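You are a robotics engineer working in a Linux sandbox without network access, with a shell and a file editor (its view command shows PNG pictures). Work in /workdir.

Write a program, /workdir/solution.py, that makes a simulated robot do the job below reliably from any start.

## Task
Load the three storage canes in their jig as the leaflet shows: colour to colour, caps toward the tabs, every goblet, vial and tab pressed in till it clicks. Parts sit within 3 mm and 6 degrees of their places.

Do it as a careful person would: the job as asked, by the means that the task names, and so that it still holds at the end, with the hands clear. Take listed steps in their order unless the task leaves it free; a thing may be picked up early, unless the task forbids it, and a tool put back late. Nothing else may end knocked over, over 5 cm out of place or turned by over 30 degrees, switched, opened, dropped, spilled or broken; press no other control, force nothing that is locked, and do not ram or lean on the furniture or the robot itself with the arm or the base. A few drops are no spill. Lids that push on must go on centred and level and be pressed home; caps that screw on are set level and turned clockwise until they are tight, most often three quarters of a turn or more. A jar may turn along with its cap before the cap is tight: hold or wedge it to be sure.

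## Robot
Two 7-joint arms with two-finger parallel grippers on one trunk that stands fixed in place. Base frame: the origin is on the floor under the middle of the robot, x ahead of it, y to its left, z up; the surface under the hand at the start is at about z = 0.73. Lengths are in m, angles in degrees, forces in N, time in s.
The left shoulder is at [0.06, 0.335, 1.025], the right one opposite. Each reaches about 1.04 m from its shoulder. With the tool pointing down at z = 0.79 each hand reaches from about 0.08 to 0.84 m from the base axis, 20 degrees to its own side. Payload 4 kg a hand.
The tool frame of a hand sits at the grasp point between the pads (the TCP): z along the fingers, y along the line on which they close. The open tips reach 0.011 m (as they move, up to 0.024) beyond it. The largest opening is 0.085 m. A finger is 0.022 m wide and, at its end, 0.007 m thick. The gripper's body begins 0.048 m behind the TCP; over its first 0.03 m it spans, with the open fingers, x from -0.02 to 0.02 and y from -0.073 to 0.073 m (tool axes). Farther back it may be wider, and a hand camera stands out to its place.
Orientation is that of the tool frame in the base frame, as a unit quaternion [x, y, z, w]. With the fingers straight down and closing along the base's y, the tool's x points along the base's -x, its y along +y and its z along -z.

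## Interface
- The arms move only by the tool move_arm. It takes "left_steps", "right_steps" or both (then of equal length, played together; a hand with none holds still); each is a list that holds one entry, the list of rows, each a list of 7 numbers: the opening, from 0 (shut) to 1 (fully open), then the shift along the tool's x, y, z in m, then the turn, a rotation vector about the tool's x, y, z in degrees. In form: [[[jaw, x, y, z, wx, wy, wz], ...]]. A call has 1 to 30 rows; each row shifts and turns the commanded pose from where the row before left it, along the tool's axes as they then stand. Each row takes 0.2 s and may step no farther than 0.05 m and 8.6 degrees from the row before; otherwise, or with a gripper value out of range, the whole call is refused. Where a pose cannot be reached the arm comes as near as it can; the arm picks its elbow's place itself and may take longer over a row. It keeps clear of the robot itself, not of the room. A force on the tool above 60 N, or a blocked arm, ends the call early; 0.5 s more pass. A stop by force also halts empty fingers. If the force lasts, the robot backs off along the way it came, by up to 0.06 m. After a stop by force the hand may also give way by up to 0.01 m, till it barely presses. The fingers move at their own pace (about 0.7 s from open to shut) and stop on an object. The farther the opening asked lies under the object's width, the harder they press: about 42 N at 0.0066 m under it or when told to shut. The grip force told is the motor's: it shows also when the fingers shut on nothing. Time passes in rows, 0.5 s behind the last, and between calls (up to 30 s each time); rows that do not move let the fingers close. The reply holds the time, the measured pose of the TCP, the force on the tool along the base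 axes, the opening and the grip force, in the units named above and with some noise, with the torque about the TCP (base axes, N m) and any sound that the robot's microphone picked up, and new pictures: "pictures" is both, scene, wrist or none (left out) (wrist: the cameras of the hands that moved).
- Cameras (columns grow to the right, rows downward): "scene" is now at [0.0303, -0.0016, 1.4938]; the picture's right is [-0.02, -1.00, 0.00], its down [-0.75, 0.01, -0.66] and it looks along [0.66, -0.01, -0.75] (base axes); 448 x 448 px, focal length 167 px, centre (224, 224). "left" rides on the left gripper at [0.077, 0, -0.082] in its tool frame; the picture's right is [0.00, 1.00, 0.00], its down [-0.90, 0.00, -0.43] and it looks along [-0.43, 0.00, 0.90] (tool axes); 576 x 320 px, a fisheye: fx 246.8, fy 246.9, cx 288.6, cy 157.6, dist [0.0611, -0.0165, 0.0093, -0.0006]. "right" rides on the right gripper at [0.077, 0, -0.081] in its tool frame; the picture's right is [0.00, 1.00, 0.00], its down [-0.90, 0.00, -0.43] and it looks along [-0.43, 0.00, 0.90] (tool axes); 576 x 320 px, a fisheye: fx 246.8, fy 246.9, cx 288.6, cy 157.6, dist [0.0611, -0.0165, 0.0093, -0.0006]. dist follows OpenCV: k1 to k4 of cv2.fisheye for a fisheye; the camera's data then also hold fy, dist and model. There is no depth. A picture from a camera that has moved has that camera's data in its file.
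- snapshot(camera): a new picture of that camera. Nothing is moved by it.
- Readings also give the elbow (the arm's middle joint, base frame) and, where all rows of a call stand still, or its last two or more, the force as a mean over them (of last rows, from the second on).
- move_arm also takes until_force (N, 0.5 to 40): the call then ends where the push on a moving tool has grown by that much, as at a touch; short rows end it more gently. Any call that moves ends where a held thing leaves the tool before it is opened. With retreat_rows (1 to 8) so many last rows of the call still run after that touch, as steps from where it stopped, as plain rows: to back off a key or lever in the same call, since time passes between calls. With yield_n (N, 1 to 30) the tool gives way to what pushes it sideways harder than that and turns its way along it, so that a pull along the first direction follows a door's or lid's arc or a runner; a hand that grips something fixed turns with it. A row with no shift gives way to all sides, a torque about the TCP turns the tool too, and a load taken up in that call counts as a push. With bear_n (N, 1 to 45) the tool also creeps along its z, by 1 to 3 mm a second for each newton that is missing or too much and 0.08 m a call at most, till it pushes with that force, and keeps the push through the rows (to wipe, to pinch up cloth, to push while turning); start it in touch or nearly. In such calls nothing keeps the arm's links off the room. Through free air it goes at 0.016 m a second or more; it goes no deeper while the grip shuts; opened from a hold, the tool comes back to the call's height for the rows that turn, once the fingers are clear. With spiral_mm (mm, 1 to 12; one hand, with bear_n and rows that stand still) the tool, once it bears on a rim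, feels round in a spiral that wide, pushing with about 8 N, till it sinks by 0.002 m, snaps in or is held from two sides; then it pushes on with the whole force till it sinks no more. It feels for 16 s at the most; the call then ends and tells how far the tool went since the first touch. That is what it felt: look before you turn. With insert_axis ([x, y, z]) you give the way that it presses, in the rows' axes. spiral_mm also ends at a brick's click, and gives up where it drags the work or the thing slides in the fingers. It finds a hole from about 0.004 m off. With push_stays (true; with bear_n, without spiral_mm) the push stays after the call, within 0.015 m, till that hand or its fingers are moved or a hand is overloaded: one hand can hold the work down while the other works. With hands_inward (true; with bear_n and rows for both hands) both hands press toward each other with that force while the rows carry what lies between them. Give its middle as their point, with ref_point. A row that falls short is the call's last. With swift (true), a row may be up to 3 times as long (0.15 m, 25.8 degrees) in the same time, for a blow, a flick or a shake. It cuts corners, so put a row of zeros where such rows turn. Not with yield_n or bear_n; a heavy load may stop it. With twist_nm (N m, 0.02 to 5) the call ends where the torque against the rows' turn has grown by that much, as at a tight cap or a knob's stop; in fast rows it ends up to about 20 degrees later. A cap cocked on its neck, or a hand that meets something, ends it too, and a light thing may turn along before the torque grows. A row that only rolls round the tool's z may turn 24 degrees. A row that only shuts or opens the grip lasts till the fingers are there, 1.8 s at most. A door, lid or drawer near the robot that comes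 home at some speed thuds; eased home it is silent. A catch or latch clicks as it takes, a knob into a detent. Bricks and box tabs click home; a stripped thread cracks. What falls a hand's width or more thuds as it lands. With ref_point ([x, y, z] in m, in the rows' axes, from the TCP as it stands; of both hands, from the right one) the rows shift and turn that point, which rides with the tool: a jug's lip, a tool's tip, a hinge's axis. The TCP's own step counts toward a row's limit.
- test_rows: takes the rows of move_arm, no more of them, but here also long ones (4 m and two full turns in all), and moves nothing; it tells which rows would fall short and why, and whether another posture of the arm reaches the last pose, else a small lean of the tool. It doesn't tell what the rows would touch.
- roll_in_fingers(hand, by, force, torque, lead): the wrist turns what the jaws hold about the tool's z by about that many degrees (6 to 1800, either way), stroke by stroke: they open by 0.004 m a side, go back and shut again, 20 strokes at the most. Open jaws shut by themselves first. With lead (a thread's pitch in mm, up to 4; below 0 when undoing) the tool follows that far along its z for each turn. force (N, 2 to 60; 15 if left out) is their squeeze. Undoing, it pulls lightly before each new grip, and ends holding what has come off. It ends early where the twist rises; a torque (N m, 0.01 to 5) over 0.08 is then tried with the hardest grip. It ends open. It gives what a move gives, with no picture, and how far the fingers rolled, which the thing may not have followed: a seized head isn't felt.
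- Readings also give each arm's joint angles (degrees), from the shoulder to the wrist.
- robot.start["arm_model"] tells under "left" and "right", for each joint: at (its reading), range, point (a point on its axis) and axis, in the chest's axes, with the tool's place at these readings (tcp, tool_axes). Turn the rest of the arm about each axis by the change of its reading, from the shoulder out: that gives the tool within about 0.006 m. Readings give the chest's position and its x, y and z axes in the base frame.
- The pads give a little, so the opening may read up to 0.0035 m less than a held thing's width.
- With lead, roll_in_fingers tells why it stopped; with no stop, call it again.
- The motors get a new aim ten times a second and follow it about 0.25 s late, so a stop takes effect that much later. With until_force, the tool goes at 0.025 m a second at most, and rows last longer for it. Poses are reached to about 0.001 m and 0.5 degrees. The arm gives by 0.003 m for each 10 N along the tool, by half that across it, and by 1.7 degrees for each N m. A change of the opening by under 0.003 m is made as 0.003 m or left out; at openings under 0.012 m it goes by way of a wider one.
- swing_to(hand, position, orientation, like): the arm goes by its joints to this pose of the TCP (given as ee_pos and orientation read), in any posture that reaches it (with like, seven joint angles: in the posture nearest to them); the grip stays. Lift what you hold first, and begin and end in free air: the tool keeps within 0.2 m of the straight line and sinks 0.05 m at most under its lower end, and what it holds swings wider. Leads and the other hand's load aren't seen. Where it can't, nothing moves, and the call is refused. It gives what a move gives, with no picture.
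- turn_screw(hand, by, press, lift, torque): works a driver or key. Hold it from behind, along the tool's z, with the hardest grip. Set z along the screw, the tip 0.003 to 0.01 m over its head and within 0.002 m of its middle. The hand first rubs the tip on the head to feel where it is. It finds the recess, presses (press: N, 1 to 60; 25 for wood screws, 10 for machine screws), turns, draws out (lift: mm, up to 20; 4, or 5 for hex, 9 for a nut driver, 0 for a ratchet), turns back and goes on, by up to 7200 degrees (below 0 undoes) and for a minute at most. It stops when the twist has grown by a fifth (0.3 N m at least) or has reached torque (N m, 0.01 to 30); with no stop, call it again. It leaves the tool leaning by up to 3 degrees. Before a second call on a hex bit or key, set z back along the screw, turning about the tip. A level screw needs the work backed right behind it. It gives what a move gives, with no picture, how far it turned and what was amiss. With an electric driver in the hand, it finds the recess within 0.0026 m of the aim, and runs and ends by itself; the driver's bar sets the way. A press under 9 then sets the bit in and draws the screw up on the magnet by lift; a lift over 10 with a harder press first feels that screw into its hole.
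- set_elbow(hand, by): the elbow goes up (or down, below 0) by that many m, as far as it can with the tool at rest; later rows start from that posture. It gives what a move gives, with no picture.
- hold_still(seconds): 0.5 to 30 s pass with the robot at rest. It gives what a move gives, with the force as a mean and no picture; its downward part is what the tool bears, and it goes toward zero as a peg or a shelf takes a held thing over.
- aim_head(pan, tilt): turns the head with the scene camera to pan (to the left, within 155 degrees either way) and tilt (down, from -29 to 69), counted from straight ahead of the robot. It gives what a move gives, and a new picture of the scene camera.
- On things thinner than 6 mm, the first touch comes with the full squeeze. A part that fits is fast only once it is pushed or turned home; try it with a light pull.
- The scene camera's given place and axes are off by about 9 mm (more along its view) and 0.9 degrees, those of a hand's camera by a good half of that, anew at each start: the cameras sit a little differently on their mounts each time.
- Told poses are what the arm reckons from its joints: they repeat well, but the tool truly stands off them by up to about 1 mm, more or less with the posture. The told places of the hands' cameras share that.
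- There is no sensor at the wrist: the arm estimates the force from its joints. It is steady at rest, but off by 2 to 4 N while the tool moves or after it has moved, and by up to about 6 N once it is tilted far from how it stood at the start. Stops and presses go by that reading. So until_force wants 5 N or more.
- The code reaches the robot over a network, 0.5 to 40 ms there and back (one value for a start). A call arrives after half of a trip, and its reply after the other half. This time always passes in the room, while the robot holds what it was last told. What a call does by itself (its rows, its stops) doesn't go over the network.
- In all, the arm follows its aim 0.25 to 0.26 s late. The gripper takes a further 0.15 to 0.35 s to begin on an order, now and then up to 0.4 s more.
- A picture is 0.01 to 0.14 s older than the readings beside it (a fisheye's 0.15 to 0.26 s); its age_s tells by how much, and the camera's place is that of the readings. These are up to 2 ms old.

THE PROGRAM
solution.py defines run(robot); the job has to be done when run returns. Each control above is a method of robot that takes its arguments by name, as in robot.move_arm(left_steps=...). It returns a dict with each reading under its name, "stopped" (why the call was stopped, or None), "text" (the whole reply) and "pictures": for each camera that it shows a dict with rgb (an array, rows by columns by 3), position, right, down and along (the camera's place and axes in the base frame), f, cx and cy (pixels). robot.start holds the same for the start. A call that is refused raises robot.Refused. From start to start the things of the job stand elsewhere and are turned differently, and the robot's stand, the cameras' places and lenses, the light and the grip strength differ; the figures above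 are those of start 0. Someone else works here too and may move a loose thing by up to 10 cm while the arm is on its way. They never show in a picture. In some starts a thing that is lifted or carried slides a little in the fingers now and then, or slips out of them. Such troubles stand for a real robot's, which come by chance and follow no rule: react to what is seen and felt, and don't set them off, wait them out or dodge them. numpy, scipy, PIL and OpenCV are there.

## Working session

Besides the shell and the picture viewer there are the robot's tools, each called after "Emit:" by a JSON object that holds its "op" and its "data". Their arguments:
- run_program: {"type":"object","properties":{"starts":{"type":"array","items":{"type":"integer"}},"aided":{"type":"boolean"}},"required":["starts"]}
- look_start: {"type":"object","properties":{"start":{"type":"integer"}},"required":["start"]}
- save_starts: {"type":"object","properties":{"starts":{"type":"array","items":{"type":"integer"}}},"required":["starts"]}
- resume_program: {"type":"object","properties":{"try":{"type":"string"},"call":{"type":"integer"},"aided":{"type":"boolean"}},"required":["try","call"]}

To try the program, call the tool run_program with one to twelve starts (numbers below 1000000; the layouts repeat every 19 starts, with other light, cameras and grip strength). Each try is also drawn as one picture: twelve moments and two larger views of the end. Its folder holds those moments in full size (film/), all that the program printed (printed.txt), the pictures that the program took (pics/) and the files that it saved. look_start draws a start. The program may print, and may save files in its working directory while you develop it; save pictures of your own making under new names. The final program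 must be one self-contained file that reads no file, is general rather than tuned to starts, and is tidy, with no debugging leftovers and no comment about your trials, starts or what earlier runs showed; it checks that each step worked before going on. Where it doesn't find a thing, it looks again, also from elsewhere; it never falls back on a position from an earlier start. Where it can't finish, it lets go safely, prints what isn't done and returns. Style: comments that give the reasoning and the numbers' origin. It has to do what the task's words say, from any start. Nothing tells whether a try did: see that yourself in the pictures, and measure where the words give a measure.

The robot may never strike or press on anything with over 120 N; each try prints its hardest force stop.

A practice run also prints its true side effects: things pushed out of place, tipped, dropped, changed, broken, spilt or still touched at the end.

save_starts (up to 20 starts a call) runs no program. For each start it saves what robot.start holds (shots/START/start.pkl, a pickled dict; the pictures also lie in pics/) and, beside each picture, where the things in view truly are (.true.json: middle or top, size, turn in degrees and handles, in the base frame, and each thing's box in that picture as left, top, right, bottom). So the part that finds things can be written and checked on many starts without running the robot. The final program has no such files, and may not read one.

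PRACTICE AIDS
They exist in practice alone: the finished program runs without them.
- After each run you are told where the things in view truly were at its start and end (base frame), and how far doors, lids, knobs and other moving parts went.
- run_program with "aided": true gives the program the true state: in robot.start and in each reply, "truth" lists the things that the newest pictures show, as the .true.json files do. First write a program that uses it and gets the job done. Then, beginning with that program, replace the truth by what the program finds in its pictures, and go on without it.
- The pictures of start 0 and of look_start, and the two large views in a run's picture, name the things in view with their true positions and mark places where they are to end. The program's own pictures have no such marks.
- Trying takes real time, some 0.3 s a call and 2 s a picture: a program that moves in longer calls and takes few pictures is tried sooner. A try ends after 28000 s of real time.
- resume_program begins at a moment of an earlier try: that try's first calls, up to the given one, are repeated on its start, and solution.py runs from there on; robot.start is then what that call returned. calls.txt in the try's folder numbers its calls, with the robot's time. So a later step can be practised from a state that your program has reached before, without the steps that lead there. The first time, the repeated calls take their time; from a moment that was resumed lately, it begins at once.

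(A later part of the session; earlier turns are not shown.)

Emit:
{"op": "run_program", "data": {"starts": [0], "aided": true}}

```text
start 0: the program ran to its end; ended at 42 s after 40 calls; force stops 0; side effects: none; picture: runs/003_start0/film.png
truly, at the start (base frame, m): red storage cane middle [0.81, -0.05, 0.748], turned -90.0 degrees; blue storage cane middle [0.73, -0.05, 0.748], turned -90.0 degrees; green storage cane middle [0.77, -0.05, 0.748], turned -90.0 degrees; red straw goblet middle [0.475, -0.047, 0.736], turned -49.0 degrees; red practice vial middle [0.479, 0.148, 0.736], turned 131.0 degrees; red practice vial middle [0.702, 0.236, 0.74], turned -132.0 degrees; red practice vial middle [0.36, -0.005, 0.736], turned 154.0 degrees; red cane tab middle [0.507, -0.26, 0.736], turned 45.0 degrees; blue straw goblet middle [0.563, -0.389, 0.739], turned -112.0 degrees; blue practice vial middle [0.675, 0.118, 0.744], turned -1.0 degrees; blue practice vial middle [0.477, 0.267, 0.736], turned -66.0 degrees; blue practice vial middle [0.59, -0.133, 0.744], turned 97.0 degrees; blue cane tab middle [0.695, -0.198, 0.736], turned -75.0 degrees; green straw goblet middle [0.672, -0.045, 0.744], turned -96.0 degrees; green practice vial middle [0.774, 0.231, 0.736], turned -80.0 degrees; green practice vial middle [0.623, -0.064, 0.744], turned -95.0 degrees
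truly, at the end (base frame, m): red storage cane middle [0.81, -0.05, 0.748], turned -90.0 degrees; blue storage cane middle [0.73, -0.05, 0.748], turned -90.0 degrees; green storage cane middle [0.77, -0.05, 0.748], turned -90.0 degrees; red straw goblet middle [0.475, -0.047, 0.736], turned -49.0 degrees; red practice vial middle [0.479, 0.148, 0.736], turned 131.0 degrees; red practice vial middle [0.702, 0.236, 0.74], turned -132.0 degrees; red practice vial middle [0.36, -0.005, 0.736], turned 154.0 degrees; red cane tab middle [0.507, -0.26, 0.736], turned 45.0 degrees; blue straw goblet middle [0.563, -0.389, 0.739], turned -112.0 degrees; blue practice vial middle [0.675, 0.118, 0.744], turned -1.0 degrees; blue practice vial middle [0.477, 0.267, 0.736], turned -66.0 degrees; blue practice vial middle [0.59, -0.133, 0.744], turned 97.0 degrees; blue cane tab middle [0.695, -0.198, 0.736], turned -75.0 degrees; green straw goblet middle [0.672, -0.045, 0.744], turned -96.0 degrees; green practice vial middle [0.774, 0.231, 0.736], turned -80.0 degrees; green practice vial middle [0.623, -0.064, 0.744], turned -95.0 degrees
.82  0.06  0.965] err [0.1 1.4 0.8] ang 0.16 F [0.2, 1.0, 1.0] J [26.0, 62.0, -33.2, 41.6, 68.6, 55.0, 117.3] t 6.2
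right go [ 0.82  -0.05   0.965] err [-0.5 -0.4  0.3] ang 0.43 F [1.0, -0.4, 2.1] J [12.8, 53.0, -33.1, 62.7, 71.5, 44.3, 111.6] t 7.6
right go [ 0.82  -0.16   0.965] err [-1.1  1.3  0.7] ang 0.38 F [-0.4, 1.9, 1.2] J [0.9, 47.6, -32.7, 74.1, 71.7, 35.0, 113.1] t 8.7
right go [0.79  0.06  0.895] err [ 1.9 -2.1 -1.8] ang 0.56 F [-1.0, -0.5, 0.7] J [26.6, 61.8, -27.7, 55.0, 74.1, 48.1, 102.1] t 10.5
right go [ 0.79  -0.05   0.895] err [ 0.1 -0.6  0.6] ang 0.36 F [1.6, 0.5, 0.3] J [15.2, 53.5, -26.4, 73.7, 80.7, 37.1, 94.8] t 11.8
right go [ 0.79  -0.16   0.895] err [-0.8  3.1 -0.7] ang 0.13 F [-0.4, -1.5, 0.7] J [4.9, 48.6, -24.4, 84.6, 87.5, 27.8, 91.1] t 13.7
right go [0.765 0.06  0.835] err [ 1.4 -3.3  0.7] ang 0.18 F [0.7, 1.3, 0.6] J [27.4, 63.0, -25.1, 63.9, 82.5, 43.6, 88.5] t 16.3
right go [ 0.765 -0.05   0.835] err [-0.6  1.7 -0.9] ang 0.18 F [0.8, 0.1, 2.2] J [18.6, 56.0, -21.3, 80.5, 92.2, 34.2, 78.0] t 18.2
right go [ 0.765 -0.16   0.835] err [ 0.3 -1.3  0.8] ang 0.34 F [-0.4, 1.5, 1.0] J [7.6, 51.2, -19.1, 91.6, 107.4, 25.5, 67.9] t 19.5
right go [ 0.66 -0.05  0.9 ] err [ 0.7  0.4 -0.6] ang 0.43 F [0.6, 0.5, 0.7] J [12.9, 62.6, -44.3, 40.1, 38.3, 87.0, 140.0] t 22.6
right go [0.72 0.05 0.81] err [-21.4 -33.9  30.9] ang 0.43 F [-0.2, 0.4, -0.7] J [27.8, 79.8, -40.3, 3.0, 40.0, 97.4, 150.4] t 24.8
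right go [ 0.72 -0.05  0.81] err [-0.3  1.9 -0.3] ang 0.23 F [-0.2, -0.6, 0.0] J [18.0, 77.0, -40.3, 18.9, 39.0, 88.6, 149.9] t 26.7
right go [ 0.72 -0.16  0.81] err [-0.3 -0.1 -0.8] ang 0.38 F [-0.4, 1.2, 0.1] J [3.1, 69.0, -40.5, 41.9, 38.5, 77.7, 150.7] t 28.6
right go [ 0.63 -0.19  0.8 ] err [ 0.7 -0.3  0.6] ang 0.5 F [1.0, 0.7, -0.8] J [-5.8, 58.3, -41.0, 72.7, 38.8, 62.4, 141.2] t 29.8
right go [ 0.63 -0.05  0.8 ] err [ 0.6 -1.1 -0.8] ang 0.58 F [-1.2, 1.5, 0.1] J [10.8, 63.7, -39.4, 57.7, 37.2, 69.9, 134.0] t 31.9
right go [0.63 0.09 0.8 ] err [ 0.2  0.3 -0.1] ang 0.26 F [0.4, 0.4, 0.1] J [29.5, 74.6, -37.4, 27.0, 36.0, 83.7, 134.3] t 34.0
right go [ 0.53 -0.26  0.78] err [1.9 0.1 0.3] ang 0.41 F [0.0, 0.3, -0.7] J [-16.1, 50.0, -40.4, 98.6, 42.4, 47.8, 136.3] t 37.4
right go [ 0.5   -0.047  0.78 ] err [ 0.5 -0.5  0.5] ang 0.32 F [-0.4, -1.6, -0.6] J [10.4, 53.6, -39.2, 88.6, 39.8, 52.3, 117.0] t 39.9
right go [ 0.39  -0.005  0.78 ] err [-0.4  0.6 -1.5] ang 0.54 F [0.7, 0.7, 1.0] J [21.2, 48.1, -37.5, 101.5, 40.7, 44.8, 100.0] t 41.8
```

```bash
cd /workdir; ls runs/003_start0 runs/003_start0/*/; head -c 3500 runs/003_start0/printed.txt; head -5 runs/003_start0/calls.txt | cut -c1-300
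cat > dev/mont.py <<'E'
import pickle,sys,cv2,numpy as np
# usage: mont.py run idxs scale cols [rot]
run=sys.argv[1]; S=pickle.load(open(f'/workdir/runs/{run}/shots.pkl','rb'))
idx=eval(sys.argv[2]); sc=float(sys.argv[3]); cols=int(sys.argv[4]); rot=len(sys.argv)>5 and sys.argv[5]=='r'
crop=eval(sys.argv[6]) if len(sys.argv)>6 else None
ims=[]
for i in idx:
    im=S[i]['pic']['rgb'][:,:,::-1]
    if crop: im=im[crop[1]:crop[3],crop[0]:crop[2]]
    if rot: im=im[::-1,::-1]
    im=cv2.resize(im,None,fx=sc,fy=sc,interpolation=cv2.INTER_CUBIC)
    cv2.putText(im,f"{i} {S[i]['name']}",(5,20),0,0.6,(0,255,255),2); ims.append(im)
while len(ims)%cols: ims.append(ims[0]*0)
cv2.imwrite('/workdir/tmp/m.png',np.vstack([np.hstack(ims[k:k+cols]) for k in range(0,len(ims),cols)]))
E
python3 dev/mont.py 003_start0 "range(1,10)" 1.15 3 r
```

```text
runs/003_start0:
calls.txt
film
film.png
pics
printed.txt
shots.pkl
solution.py

runs/003_start0/film/:
00_0s.png
01_6s.png
02_6s.png
03_12s.png
04_18s.png
05_18s.png
06_25s.png
07_25s.png
08_30s.png
09_37s.png
10_37s.png
11_42s.png

runs/003_start0/pics/:
000_left.json
000_left.png
000_right.json
000_right.png
000_scene.json
000_scene.png
003_right.json
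003_right.png
006_right.json
006_right.png
008_right.json
008_right.png
010_right.json
010_right.png
012_right.json
012_right.png
015_right.json
015_right.png
017_right.json
017_right.png
019_right.json
019_right.png
022_right.json
022_right.png
024_right.json
024_right.png
028_right.json
028_right.png
030_right.json
030_right.png
032_right.json
032_right.png
034_right.json
034_right.png
037_right.json
037_right.png
039_right.json
039_right.png
042_right.json
042_right.png
044_right.json
044_right.png
046_right.json
046_right.png
/workdir/runs/003_start0 ['.link', 'solution.py', 'printed.txt', 'pics']
dict_keys(['stopped', 'text', 'clock', 'left_ee_pos', 'left_orientation', 'left_force', 'left_moment', 'left_width', 'left_grasp_force', 'left_joint angles', 'left_elbow', 'right_ee_pos', 'right_orientation', 'right_force', 'right_moment', 'right_width', 'right_grasp_force', 'right_joint angles', 'right_elbow', 'chest position', 'chest axes', 'head pan, tilt', 'truth', 'pictures', 'arm_model'])
left go [0.45 0.35 1.05] err [ 0.2 -0.3 -0.8] ang 0.11 F [-0.4, -1.0, -1.1] J [-32.8, 15.5, -38.6, 91.5, 9.9, 76.5, 172.9] t 2.5
right go [ 0.66 -0.05  0.97] err [-0.3 -0.5  0.3] ang 0.34 F [0.9, 0.4, 1.2] J [17.7, 35.8, -29.0, 94.3, 78.9, 42.0, 85.0] t 4.7
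clock: 4.7
left_ee_pos: [0.4506, 0.3492, 1.0494]
left_orientation: [0.0, 1.0, 0.0, -0.001]
left_force: [-0.8, -0.6, 0.0]
left_moment: [0.19, -0.4, 0.05]
left_width: 0.0852
left_grasp_force: 0.0
left_joint angles: [-32.6, 15.6, -38.6, 91.4, 9.9, 76.6, 172.8]
left_elbow: [0.148, 0.395, 1.4309]
right_ee_pos: [0.6597, -0.0505, 0.9703]
right_orientation: [0.001, 0.925, -0.002, 0.381]
right_force: [0.9, 0.4, 1.2]
right_moment: [0.08, 0.02, -0.16]
right_width: 0.0852
right_grasp_force: 0.1
right_joint angles: [17.7, 35.8, -29.0, 94.3, 78.9, 42.0, 85.0]
right_elbow: [0.2939, -0.2621, 1.368]
right joints allow a turn about the tool's z of: [360.0, -90.0]
chest position: [0.0, 0.0, 1.0248]
chest axes: [[1.0, 0.0, 0.0], [0.0, 1.0, 0.0], [0.0, 0.0, 1.0]]
head pan, tilt: [-1.1, 48.9]
taken
right go [0.82  0.06  0.965] err [0.1 1.4 0.8] ang 0.16 F [0.2, 1.0, 1.0] J [26.0, 62.0, -33.2, 41.6, 68.6, 55.0, 117.3] t 6.2
right go [ 0.82  -0.05   0.965] err [-0.5 -0.4  0.3] ang 0.43 F [1.0, -0.4, 2.1] J [12.8, 53.0, -33.1, 62.7, 71.5, 44.3, 111.6] t 7.6
right go [ 0.82  -0.16   0.965] err [-1.1  1.3  0.7] ang 0.38 F [-0.4, 1.9, 1.2] J [0.9, 47.6, -32.7, 74.1, 71.7, 35.0, 113.1] t 8.7
right go [0.79  0.06  0.895] err [ 1.9 -2.1 -1.8] ang 0.56 F [-1.0, -0.5, 0.7] J [26.6, 61.8, -27.7, 55.0, 74.1, 48.1, 102.1] t 10.5
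right go [ 0.79  -0.05   0.895] err [ 0.1 -0.6  0.6] ang 0.36 F [1.6, 0.5, 0.3] J [15.2, 53.5, -26.4, 73.7, 80.7, 37.1, 94.8] t 11.8
right go [ 0.79  -0.16   0.895] err [-0.8  3.1 -0.7] ang 0.13 F [-0.4, -1.5, 0.7] J [4.9, 48.6, -24.4, 84.6, 87.5, 27.8, 91.1] t 13.7
right go [0.765 0.06  0.835] err [ 1.4 -3.3  0.7] ang 0.18 F [0.7, 1.3, 0.6] J [27.4, 63.0, -25.1, 63.9, 82.5, 43.6, 88.5] t 16.3
right go [ 0.765 -0.05   0.835] err [-0.6  1.7 -0.9] ang 0.18 F [0.8, 0.1, 2.2] J [18.6, 56.0, -21.3, 80.5, 92.2, 34.2, 78.0] t 18.2
right go [ 0.765 -0.16   0.835] err [ 0.3 -1.3  0.8] ang 0.34 F [-0.4, 1.5, 1.0] J [7.6, 51.2, -19.1, 91.6, 107.4, 25.5, 67.9] t 19.5
right go [ 0.66 -0.05  0.9 ] err [ 0.7  0.4 -0.6] ang 0.43 F [0.6, 0.5, 0.7] J [12.9, 62.6, -44.3, 40.1, 38.3, 87.0, 140.0] t 22.6
right go [0.72 0.05 0.81] err [-21.4 -33.9  30.9] ang 0.43 F [-0.2, 0.4, -0.7] J [27.8, 79.8, -40.3, 3.0, 40.0, 97.4, 150.4] t 24.8
right go [ 0.72 -0.05  0.81] err [-0.3  1.9 -0.3] ang 0.23 F [-0.2, -0.6, 0.0] J [18.0, 77.0, -40.3, 18.9, 39.0, 88.6, 149.9] t 26.7
right go [ 0.72 -0.16  0.81] err [-0.3 -0.1 -0.8] ang 0.38 F [-0.4, 1.2, 0.1] J [3.1, 69.0, -40.5, 41.9, 38.5, 77.7, 150.7] t 28.6
right go [ 0.63 -0.19  0.8 ] err [ 0.7 -0.3  0.6] ang 0.5 F [1.0, 0.7, -0.8] J [-5.8, 58.3, -41.0, 72.7, 38.8, 62.4, 141.2] t 29.8
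right go [ 0.63 -0.05  0.8 ] err [ 0.6 -1.1 -0.8] ang 0.58 F [-1.2, 1.5, 0.1] J [10.8, 63.7, -39.4, 57.7, 37.2, 69.9, 134.0] t 31.9
ri1 2.5 s move_arm
2 4.7 s move_arm
3 4.7 s snapshot
4 6.2 s move_arm
5 6.3 s snapshot
```

View /workdir/tmp/m.png

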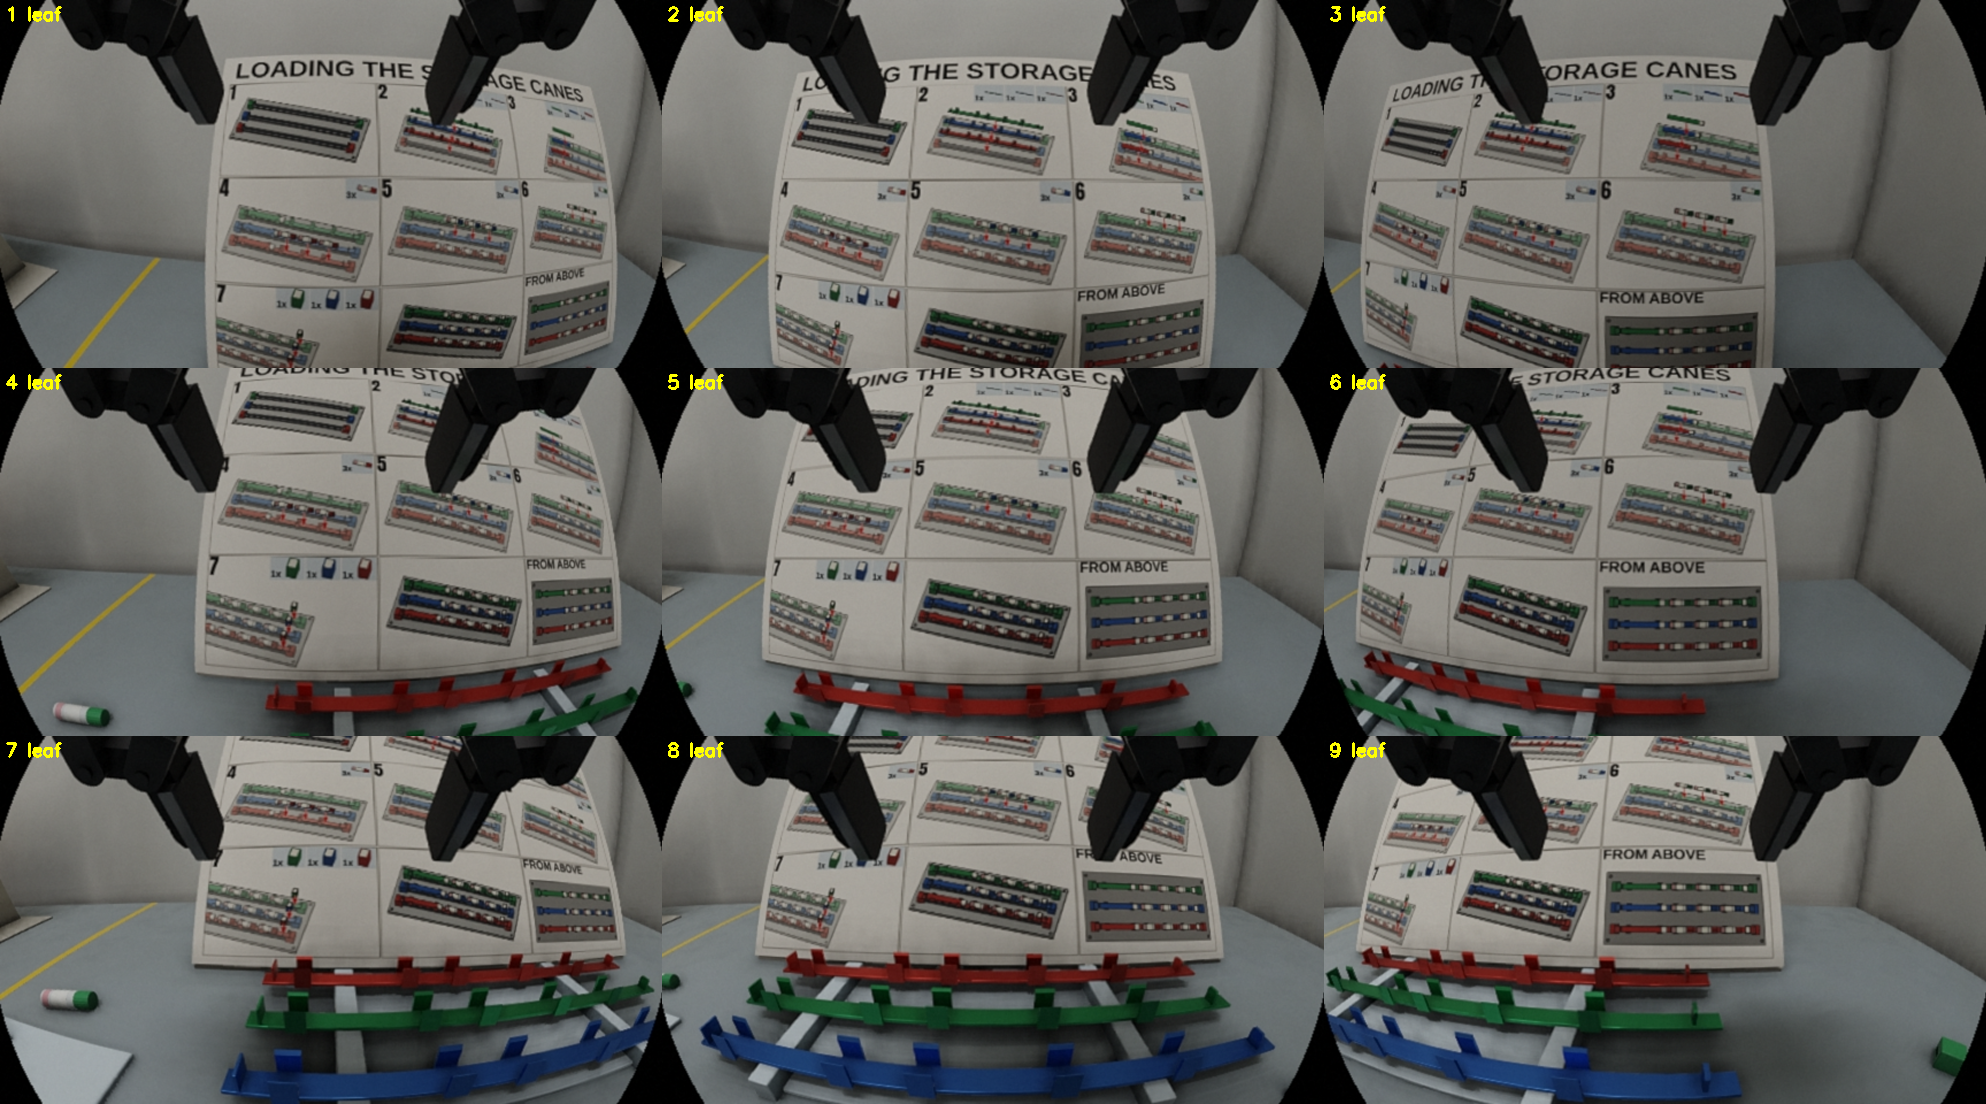

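View /workdir/runs/003_start0/film.png

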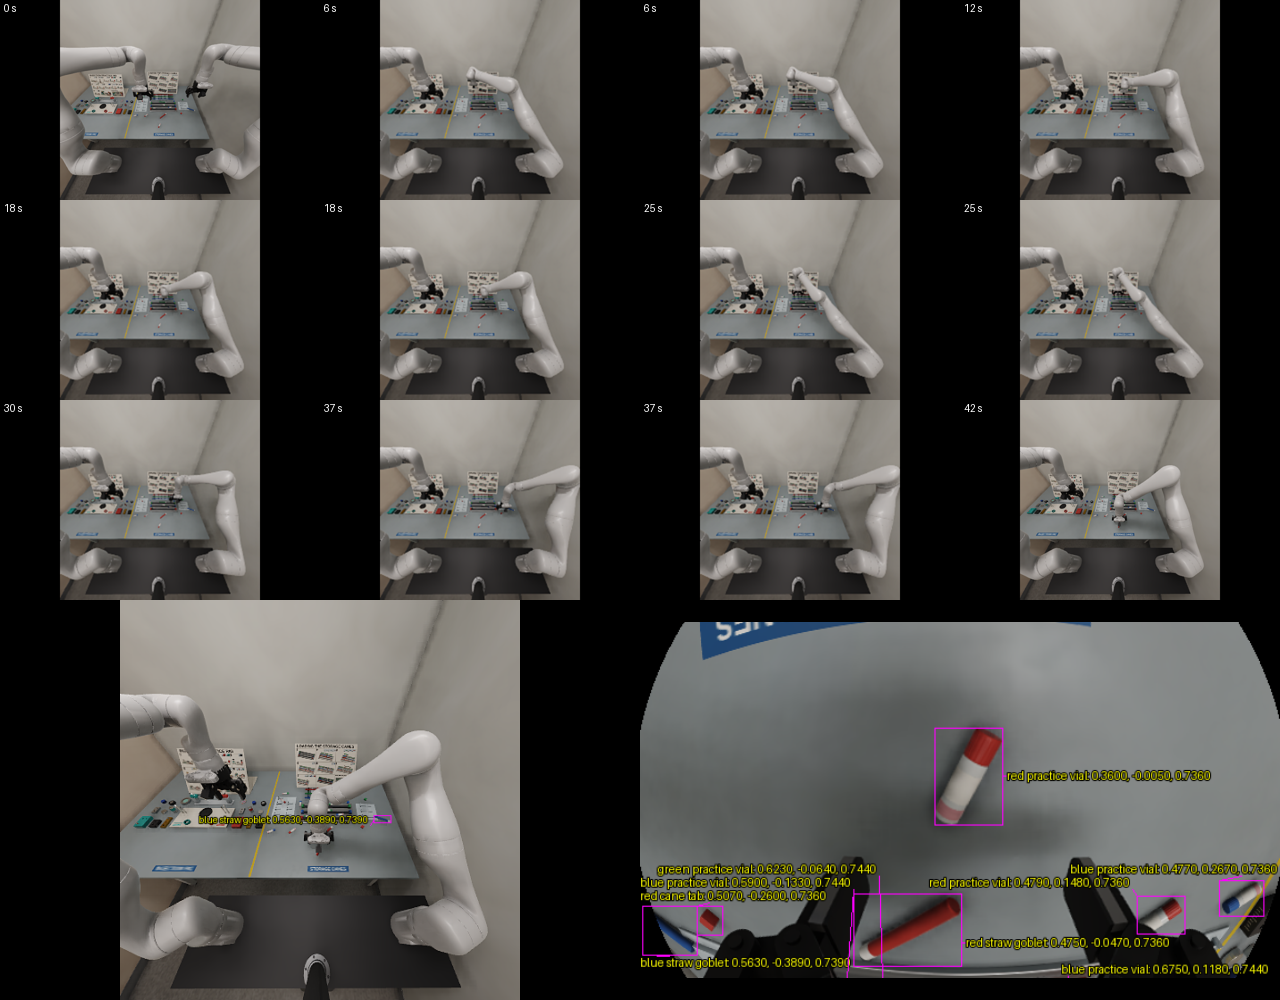

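```bash
cd /workdir; python3 - <<'E'
import pickle,cv2,numpy as np
S=pickle.load(open('runs/003_start0/shots.pkl','rb'))
def c(i,x0,y0,x1,y1,w=900):
    im=S[i]['pic']['rgb'][::-1,::-1,::-1][y0:y1,x0:x1]
    im=np.clip(im.astype(float)*1.4,0,255).astype(np.uint8)
    return cv2.resize(im,(w,int(w*2/3)),interpolation=cv2.INTER_LANCZOS4)
cv2.imwrite('tmp/m.png',np.vstack([np.hstack([c(9,235,90,400,200),c(7,165,85,330,195)]),np.hstack([c(8,205,85,370,195),c(3,235,65,400,175)])]))
E
```

```text
(no output)
```

View /workdir/tmp/m.png

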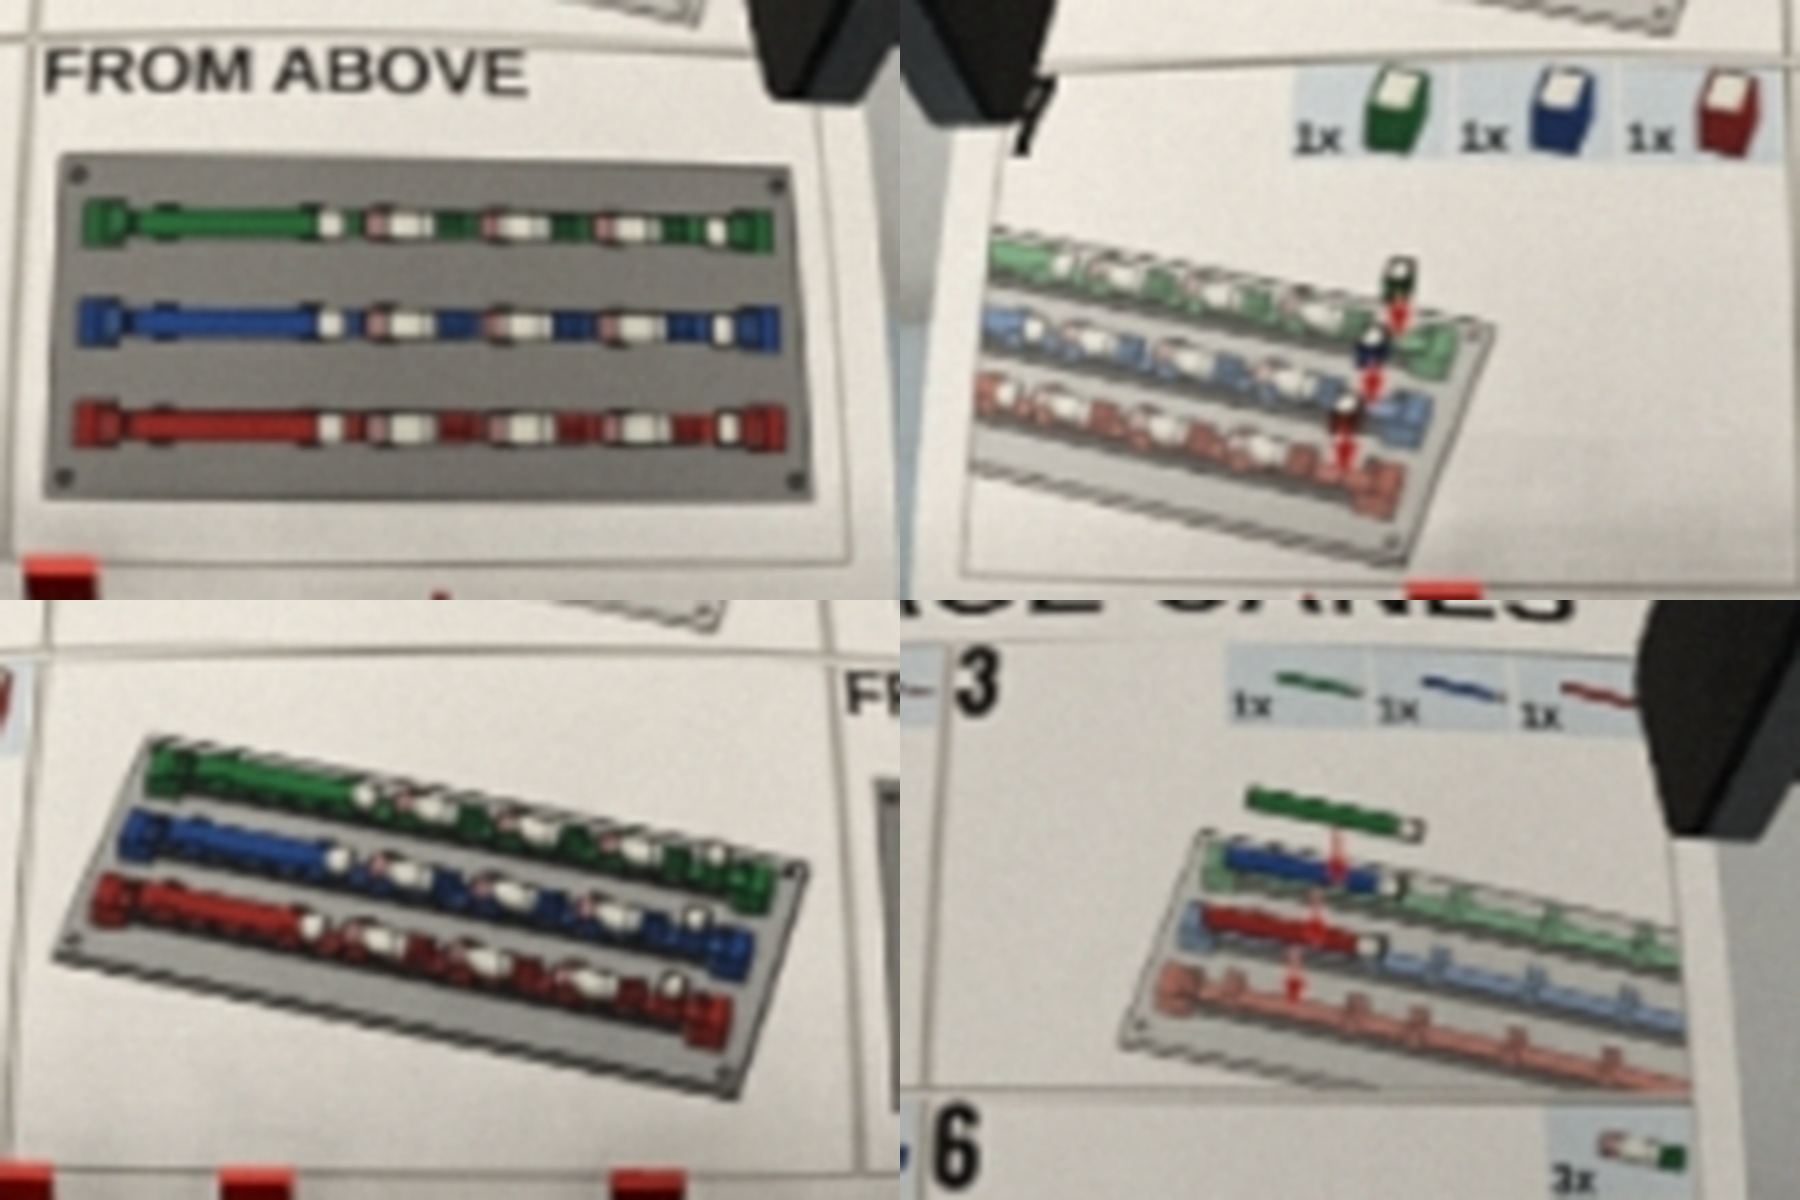

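```bash
cd /workdir; python3 dev/mont.py 003_start0 "[10,12,13,15,16,17]" 1.7 2 r; cp tmp/m.png tmp/m2.png
```

```text
(no output)
```

View /workdir/tmp/m2.png

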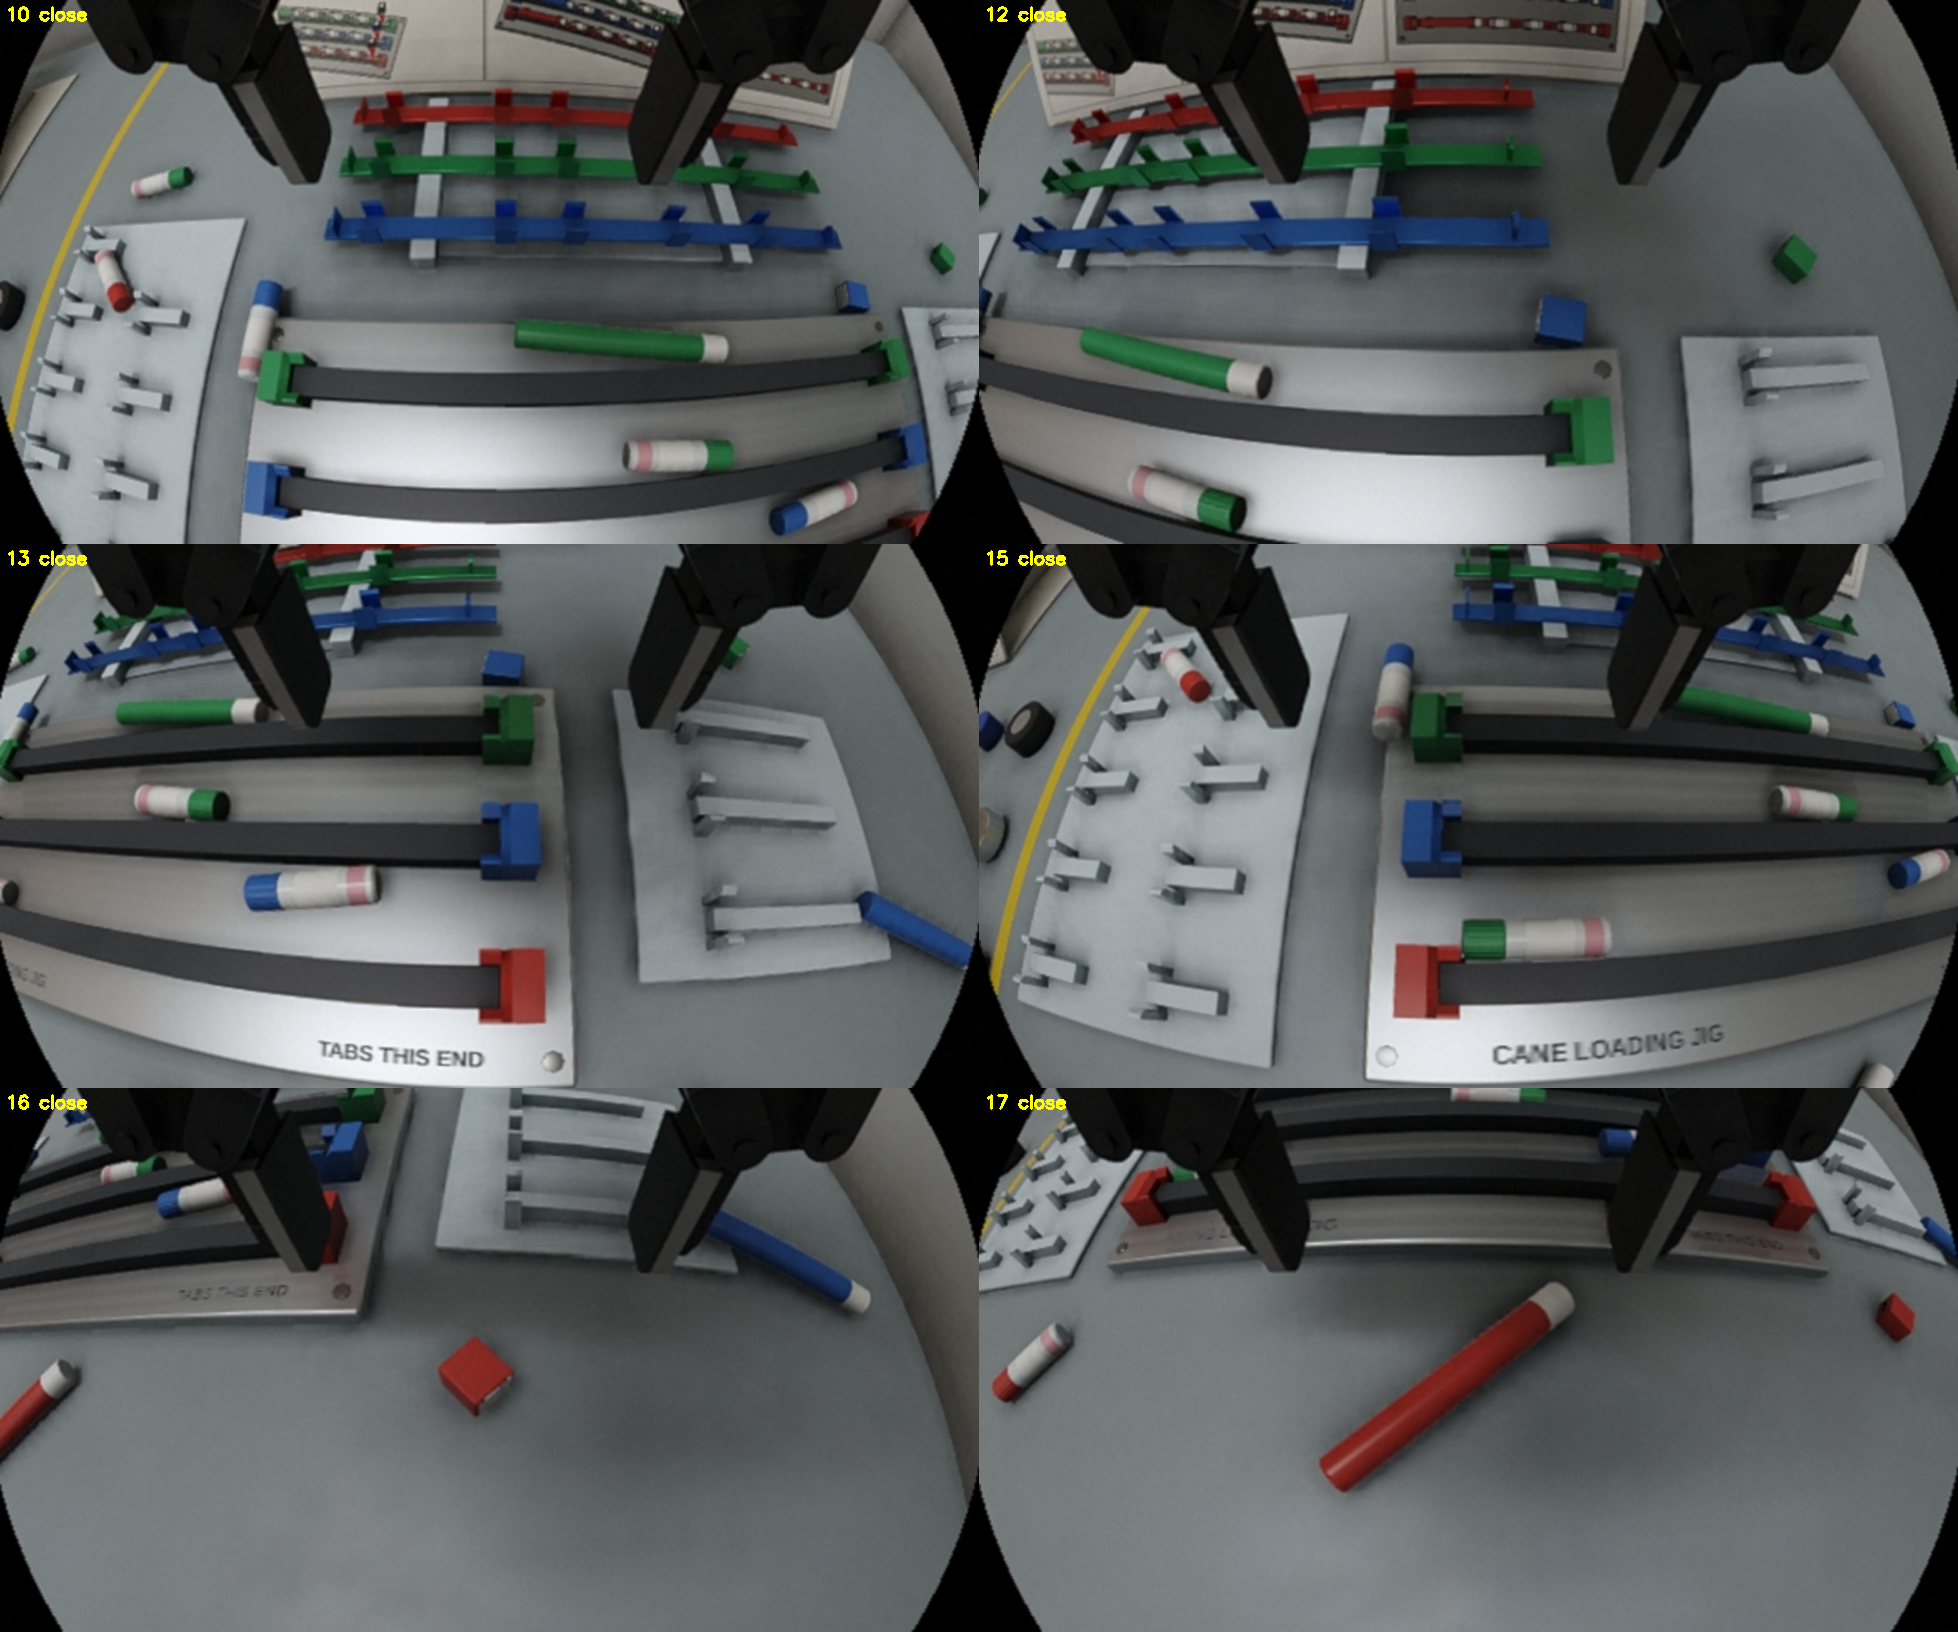

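```bash
cd /workdir; python3 - <<'E'
import pickle,numpy as np
from scipy.spatial.transform import Rotation as Rot
np.set_printoptions(precision=4, suppress=True, linewidth=200)
S=pickle.load(open('runs/003_start0/shots.pkl','rb'))
print(S[12]['truth'] and [ (t['name'],t['centre']) for t in (S[12]['truth'] if isinstance(S[12]['truth'],list) else S[12]['truth']['things'])])
for s in S[::3]:
    p=s['pic']; r=s['read']; R=Rot.from_quat(r['right_orientation']).as_matrix(); t=np.array(r['right_ee_pos'])
    C=np.array([p['right'],p['down'],p['along']]).T
    print(R.T@(p['position']-t), (R.T@C).ravel(), p['age_s'])
for st in range(0,19,3):
    d=pickle.load(open(f'shots/{st}/start.pkl','rb'))
    for h in ('left','right'):
        p=d['pictures'][h];R=Rot.from_quat(d[h+'_orientation']).as_matrix(); t=np.array(d[h+'_ee_pos'])
        C=np.array([p['right'],p['down'],p['along']]).T
        print(st,h,R.T@(p['position']-t),(R.T@C)[:,2],p['f'],p['fy'],p['cx'],p['cy'],p['dist'],d[h+'_joint angles'], d[h+'_ee_pos'])
# zero posture
for st in (0,1):
  d=pickle.load(open(f'shots/{st}/start.pkl','rb'))
  for h in ('left','right'):
    m=d['arm_model'][h]; P=np.array(m['point']); A=np.array(m['axis']); tcp=np.array(m['tcp']); T=np.array(m['tool_axes']).T
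    for i in range(7):
        R=Rot.from_rotvec(-A[i]*m['at'][i],degrees=True).as_matrix()
        P[i+1:]=(P[i+1:]-P[i])@R.T+P[i]; A[i+1:]=A[i+1:]@R.T; tcp=R@(tcp-P[i])+P[i]; T=R@T
    print(h); 
    if st==0: print(np.hstack([P,A]))
    print(tcp,T.ravel())
E
```

```text
[('red storage cane', [0.81, -0.05, 0.748]), ('blue storage cane', [0.73, -0.05, 0.748]), ('green storage cane', [0.77, -0.05, 0.748]), ('red straw goblet', [0.475, -0.047, 0.736]), ('red practice vial', [0.479, 0.148, 0.736]), ('red practice vial', [0.702, 0.236, 0.74]), ('red practice vial', [0.36, -0.005, 0.736]), ('red cane tab', [0.507, -0.26, 0.736]), ('blue straw goblet', [0.563, -0.389, 0.739]), ('blue practice vial', [0.675, 0.118, 0.744]), ('blue practice vial', [0.477, 0.267, 0.736]), ('blue practice vial', [0.59, -0.133, 0.744]), ('blue cane tab', [0.695, -0.198, 0.736]), ('green straw goblet', [0.672, -0.045, 0.744]), ('green practice vial', [0.774, 0.231, 0.736]), ('green practice vial', [0.623, -0.064, 0.744])]
[ 0.0776  0.0002 -0.0801] [ 0.0002 -0.9023 -0.4313  1.      0.0006 -0.0009  0.0011 -0.4314  0.9022] 0.229
[ 0.0775 -0.0001 -0.0801] [-0.0011 -0.9016 -0.4327  1.     -0.0002 -0.002   0.0017 -0.4327  0.9016] 0.242
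[ 0.0773 -0.0002 -0.0801] [-0.0007 -0.9019 -0.4318  1.      0.0003 -0.002   0.002  -0.4318  0.9019] 0.241
[ 0.0775  0.0006 -0.0805] [-0.0017 -0.9023 -0.4312  1.     -0.0007 -0.0024  0.0018 -0.4312  0.9023] 0.253
[ 0.0778 -0.0001 -0.0805] [-0.0021 -0.9011 -0.4334  1.     -0.0021 -0.0006 -0.0004 -0.4334  0.9011] 0.241
[ 0.0775 -0.0001 -0.0804] [-0.0013 -0.9019 -0.4319  1.     -0.0009 -0.0011  0.0006 -0.432   0.9019] 0.229
[ 0.0773  0.0001 -0.0805] [ 0.     -0.902  -0.4318  1.      0.0004 -0.0005  0.0006 -0.4318  0.902 ] 0.238
0 left [ 0.0765 -0.0018 -0.0821] [-0.4316 -0.0014  0.902 ] 246.8 246.9 288.6 157.6 [ 0.0611 -0.0165  0.0093 -0.0006] [1.0, 23.4, -42.1, 81.8, 15.7, 80.7, 136.7] [0.4448, 0.1166, 1.0539]
0 right [ 0.0774  0.     -0.0802] [-0.4323 -0.0013  0.9017] 246.8 246.9 288.6 157.6 [ 0.0611 -0.0165  0.0093 -0.0006] [-33.1, 23.6, -59.8, 85.4, 20.4, 82.7, 152.8] [0.4672, -0.278, 1.0655]
3 left [ 0.0767 -0.0015 -0.0818] [-0.4328  0.0011  0.9015] 246.8 246.9 288.6 157.6 [ 0.0611 -0.0165  0.0093 -0.0006] [-10.3, 27.0, -43.0, 77.1, 18.2, 82.7, 148.3] [0.5052, 0.2004, 1.0549]
3 right [ 0.0776  0.     -0.0803] [-0.4324  0.0011  0.9018] 246.8 246.9 288.6 157.6 [ 0.0611 -0.0165  0.0093 -0.0006] [-22.2, 27.6, -53.6, 85.5, 22.4, 78.1, 147.1] [0.4892, -0.2368, 1.0282]
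6 left [ 0.0765 -0.0016 -0.0816] [-0.4293  0.0001  0.9032] 246.8 246.9 288.6 157.6 [ 0.0611 -0.0165  0.0093 -0.0006] [3.6, 18.6, -31.9, 84.8, 9.8, 79.4, 144.1] [0.4375, 0.1415, 1.0587]
6 right [ 0.0774  0.     -0.0803] [-0.4295 -0.0001  0.9031] 246.8 246.9 288.6 157.6 [ 0.0611 -0.0165  0.0093 -0.0006] [-25.6, 26.3, -55.1, 86.3, 21.8, 78.7, 148.9] [0.482, -0.2511, 1.0357]
9 left [ 0.0765 -0.0013 -0.0818] [-0.4301 -0.0005  0.9029] 246.8 246.9 288.6 157.6 [ 0.0611 -0.0165  0.0093 -0.0006] [-0.1, 33.1, -36.2, 80.2, 19.7, 73.1, 142.7] [0.5225, 0.1489, 0.9804]
9 right [ 0.0772 -0.0002 -0.0805] [-0.4303  0.0004  0.9027] 246.8 246.9 288.6 157.6 [ 0.0611 -0.0165  0.0093 -0.0006] [-30.5, 26.0, -61.9, 82.8, 22.9, 84.7, 149.1] [0.4755, -0.2617, 1.0691]
12 left [ 0.0765 -0.0014 -0.0821] [-0.4321  0.0001  0.9018] 246.8 246.9 288.6 157.6 [ 0.0611 -0.0165  0.0093 -0.0006] [-5.5, 27.0, -34.4, 82.9, 15.4, 74.8, 150.1] [0.5065, 0.1966, 1.0108]
12 right [ 0.0775 -0.     -0.0804] [-0.4311 -0.0008  0.9024] 246.8 246.9 288.6 157.6 [ 0.0611 -0.0165  0.0093 -0.0006] [-25.7, 29.8, -63.7, 79.8, 26.6, 86.2, 143.6] [0.4901, -0.2349, 1.0658]
15 left [ 0.0764 -0.0019 -0.0822] [-0.431   0.0014  0.9024] 246.8 246.9 288.6 157.6 [ 0.0611 -0.0165  0.0093 -0.0006] [-0.9, 16.3, -33.7, 86.2, 9.0, 80.0, 146.6] [0.4307, 0.1622, 1.0675]
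15 right [ 0.0774 -0.0002 -0.0804] [-0.431   0.0018  0.9023] 246.8 246.9 288.6 157.6 [ 0.0611 -0.0165  0.0093 -0.0006] [-15.4, 29.7, -52.0, 78.9, 23.2, 82.3, 144.0] [0.5038, -0.2039, 1.0439]
18 left [ 0.0769 -0.0015 -0.082 ] [-0.4311 -0.0015  0.9023] 246.8 246.9 288.6 157.6 [ 0.0611 -0.0165  0.0093 -0.0006] [-3.9, 30.6, -40.8, 75.0, 19.7, 81.3, 144.2] [0.5185, 0.1637, 1.0347]
18 right [ 0.0773  0.0002 -0.0803] [-0.4309 -0.0007  0.9024] 246.8 246.9 288.6 157.6 [ 0.0611 -0.0165  0.0093 -0.0006] [34.5, 28.8, 58.8, 92.4, -25.5, 73.3, -151.4] [0.5026, -0.3583, 0.9885]
left
[[ 0.06    0.33   -0.1284  0.      0.     -1.    ]
 [ 0.06    0.3354 -0.     -0.      1.      0.    ]
 [ 0.06    0.3418  0.2104 -0.      0.      1.    ]
 [ 0.06    0.3353  0.4208  0.0001  1.     -0.    ]
 [ 0.06    0.329   0.6292 -0.0001  0.      1.    ]
 [ 0.06    0.3289  0.7352 -0.      1.     -0.    ]
 [ 0.06    0.3286  0.9027 -0.0002  0.      1.    ]]
[0.0599 0.3286 1.0447] [-1.     -0.0001 -0.0002  0.0001 -1.      0.     -0.0002  0.      1.    ]
right
[[ 0.06   -0.33   -0.1284  0.      0.      1.    ]
 [ 0.06   -0.3354 -0.      0.      1.      0.    ]
 [ 0.06   -0.3417  0.2104 -0.0001 -0.     -1.    ]
 [ 0.0599 -0.3354  0.4207 -0.      1.     -0.    ]
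 [ 0.0599 -0.329   0.6292  0.0001  0.     -1.    ]
 [ 0.0599 -0.3288  0.7351  0.0001  1.     -0.0001]
 [ 0.0598 -0.3286  0.9026  0.     -0.0001 -1.    ]]
[ 0.0599 -0.3286  1.0446] [-1.     -0.0001 -0.      0.0001 -1.      0.0001 -0.      0.0001  1.    ]
left
[0.0601 0.3286 1.0446] [-1.      0.0002  0.0001 -0.0002 -1.      0.      0.0001  0.      1.    ]
right
[ 0.0598 -0.3285  1.0447] [-1.     -0.     -0.0001  0.     -1.      0.0001 -0.0001  0.0001  1.    ]
```

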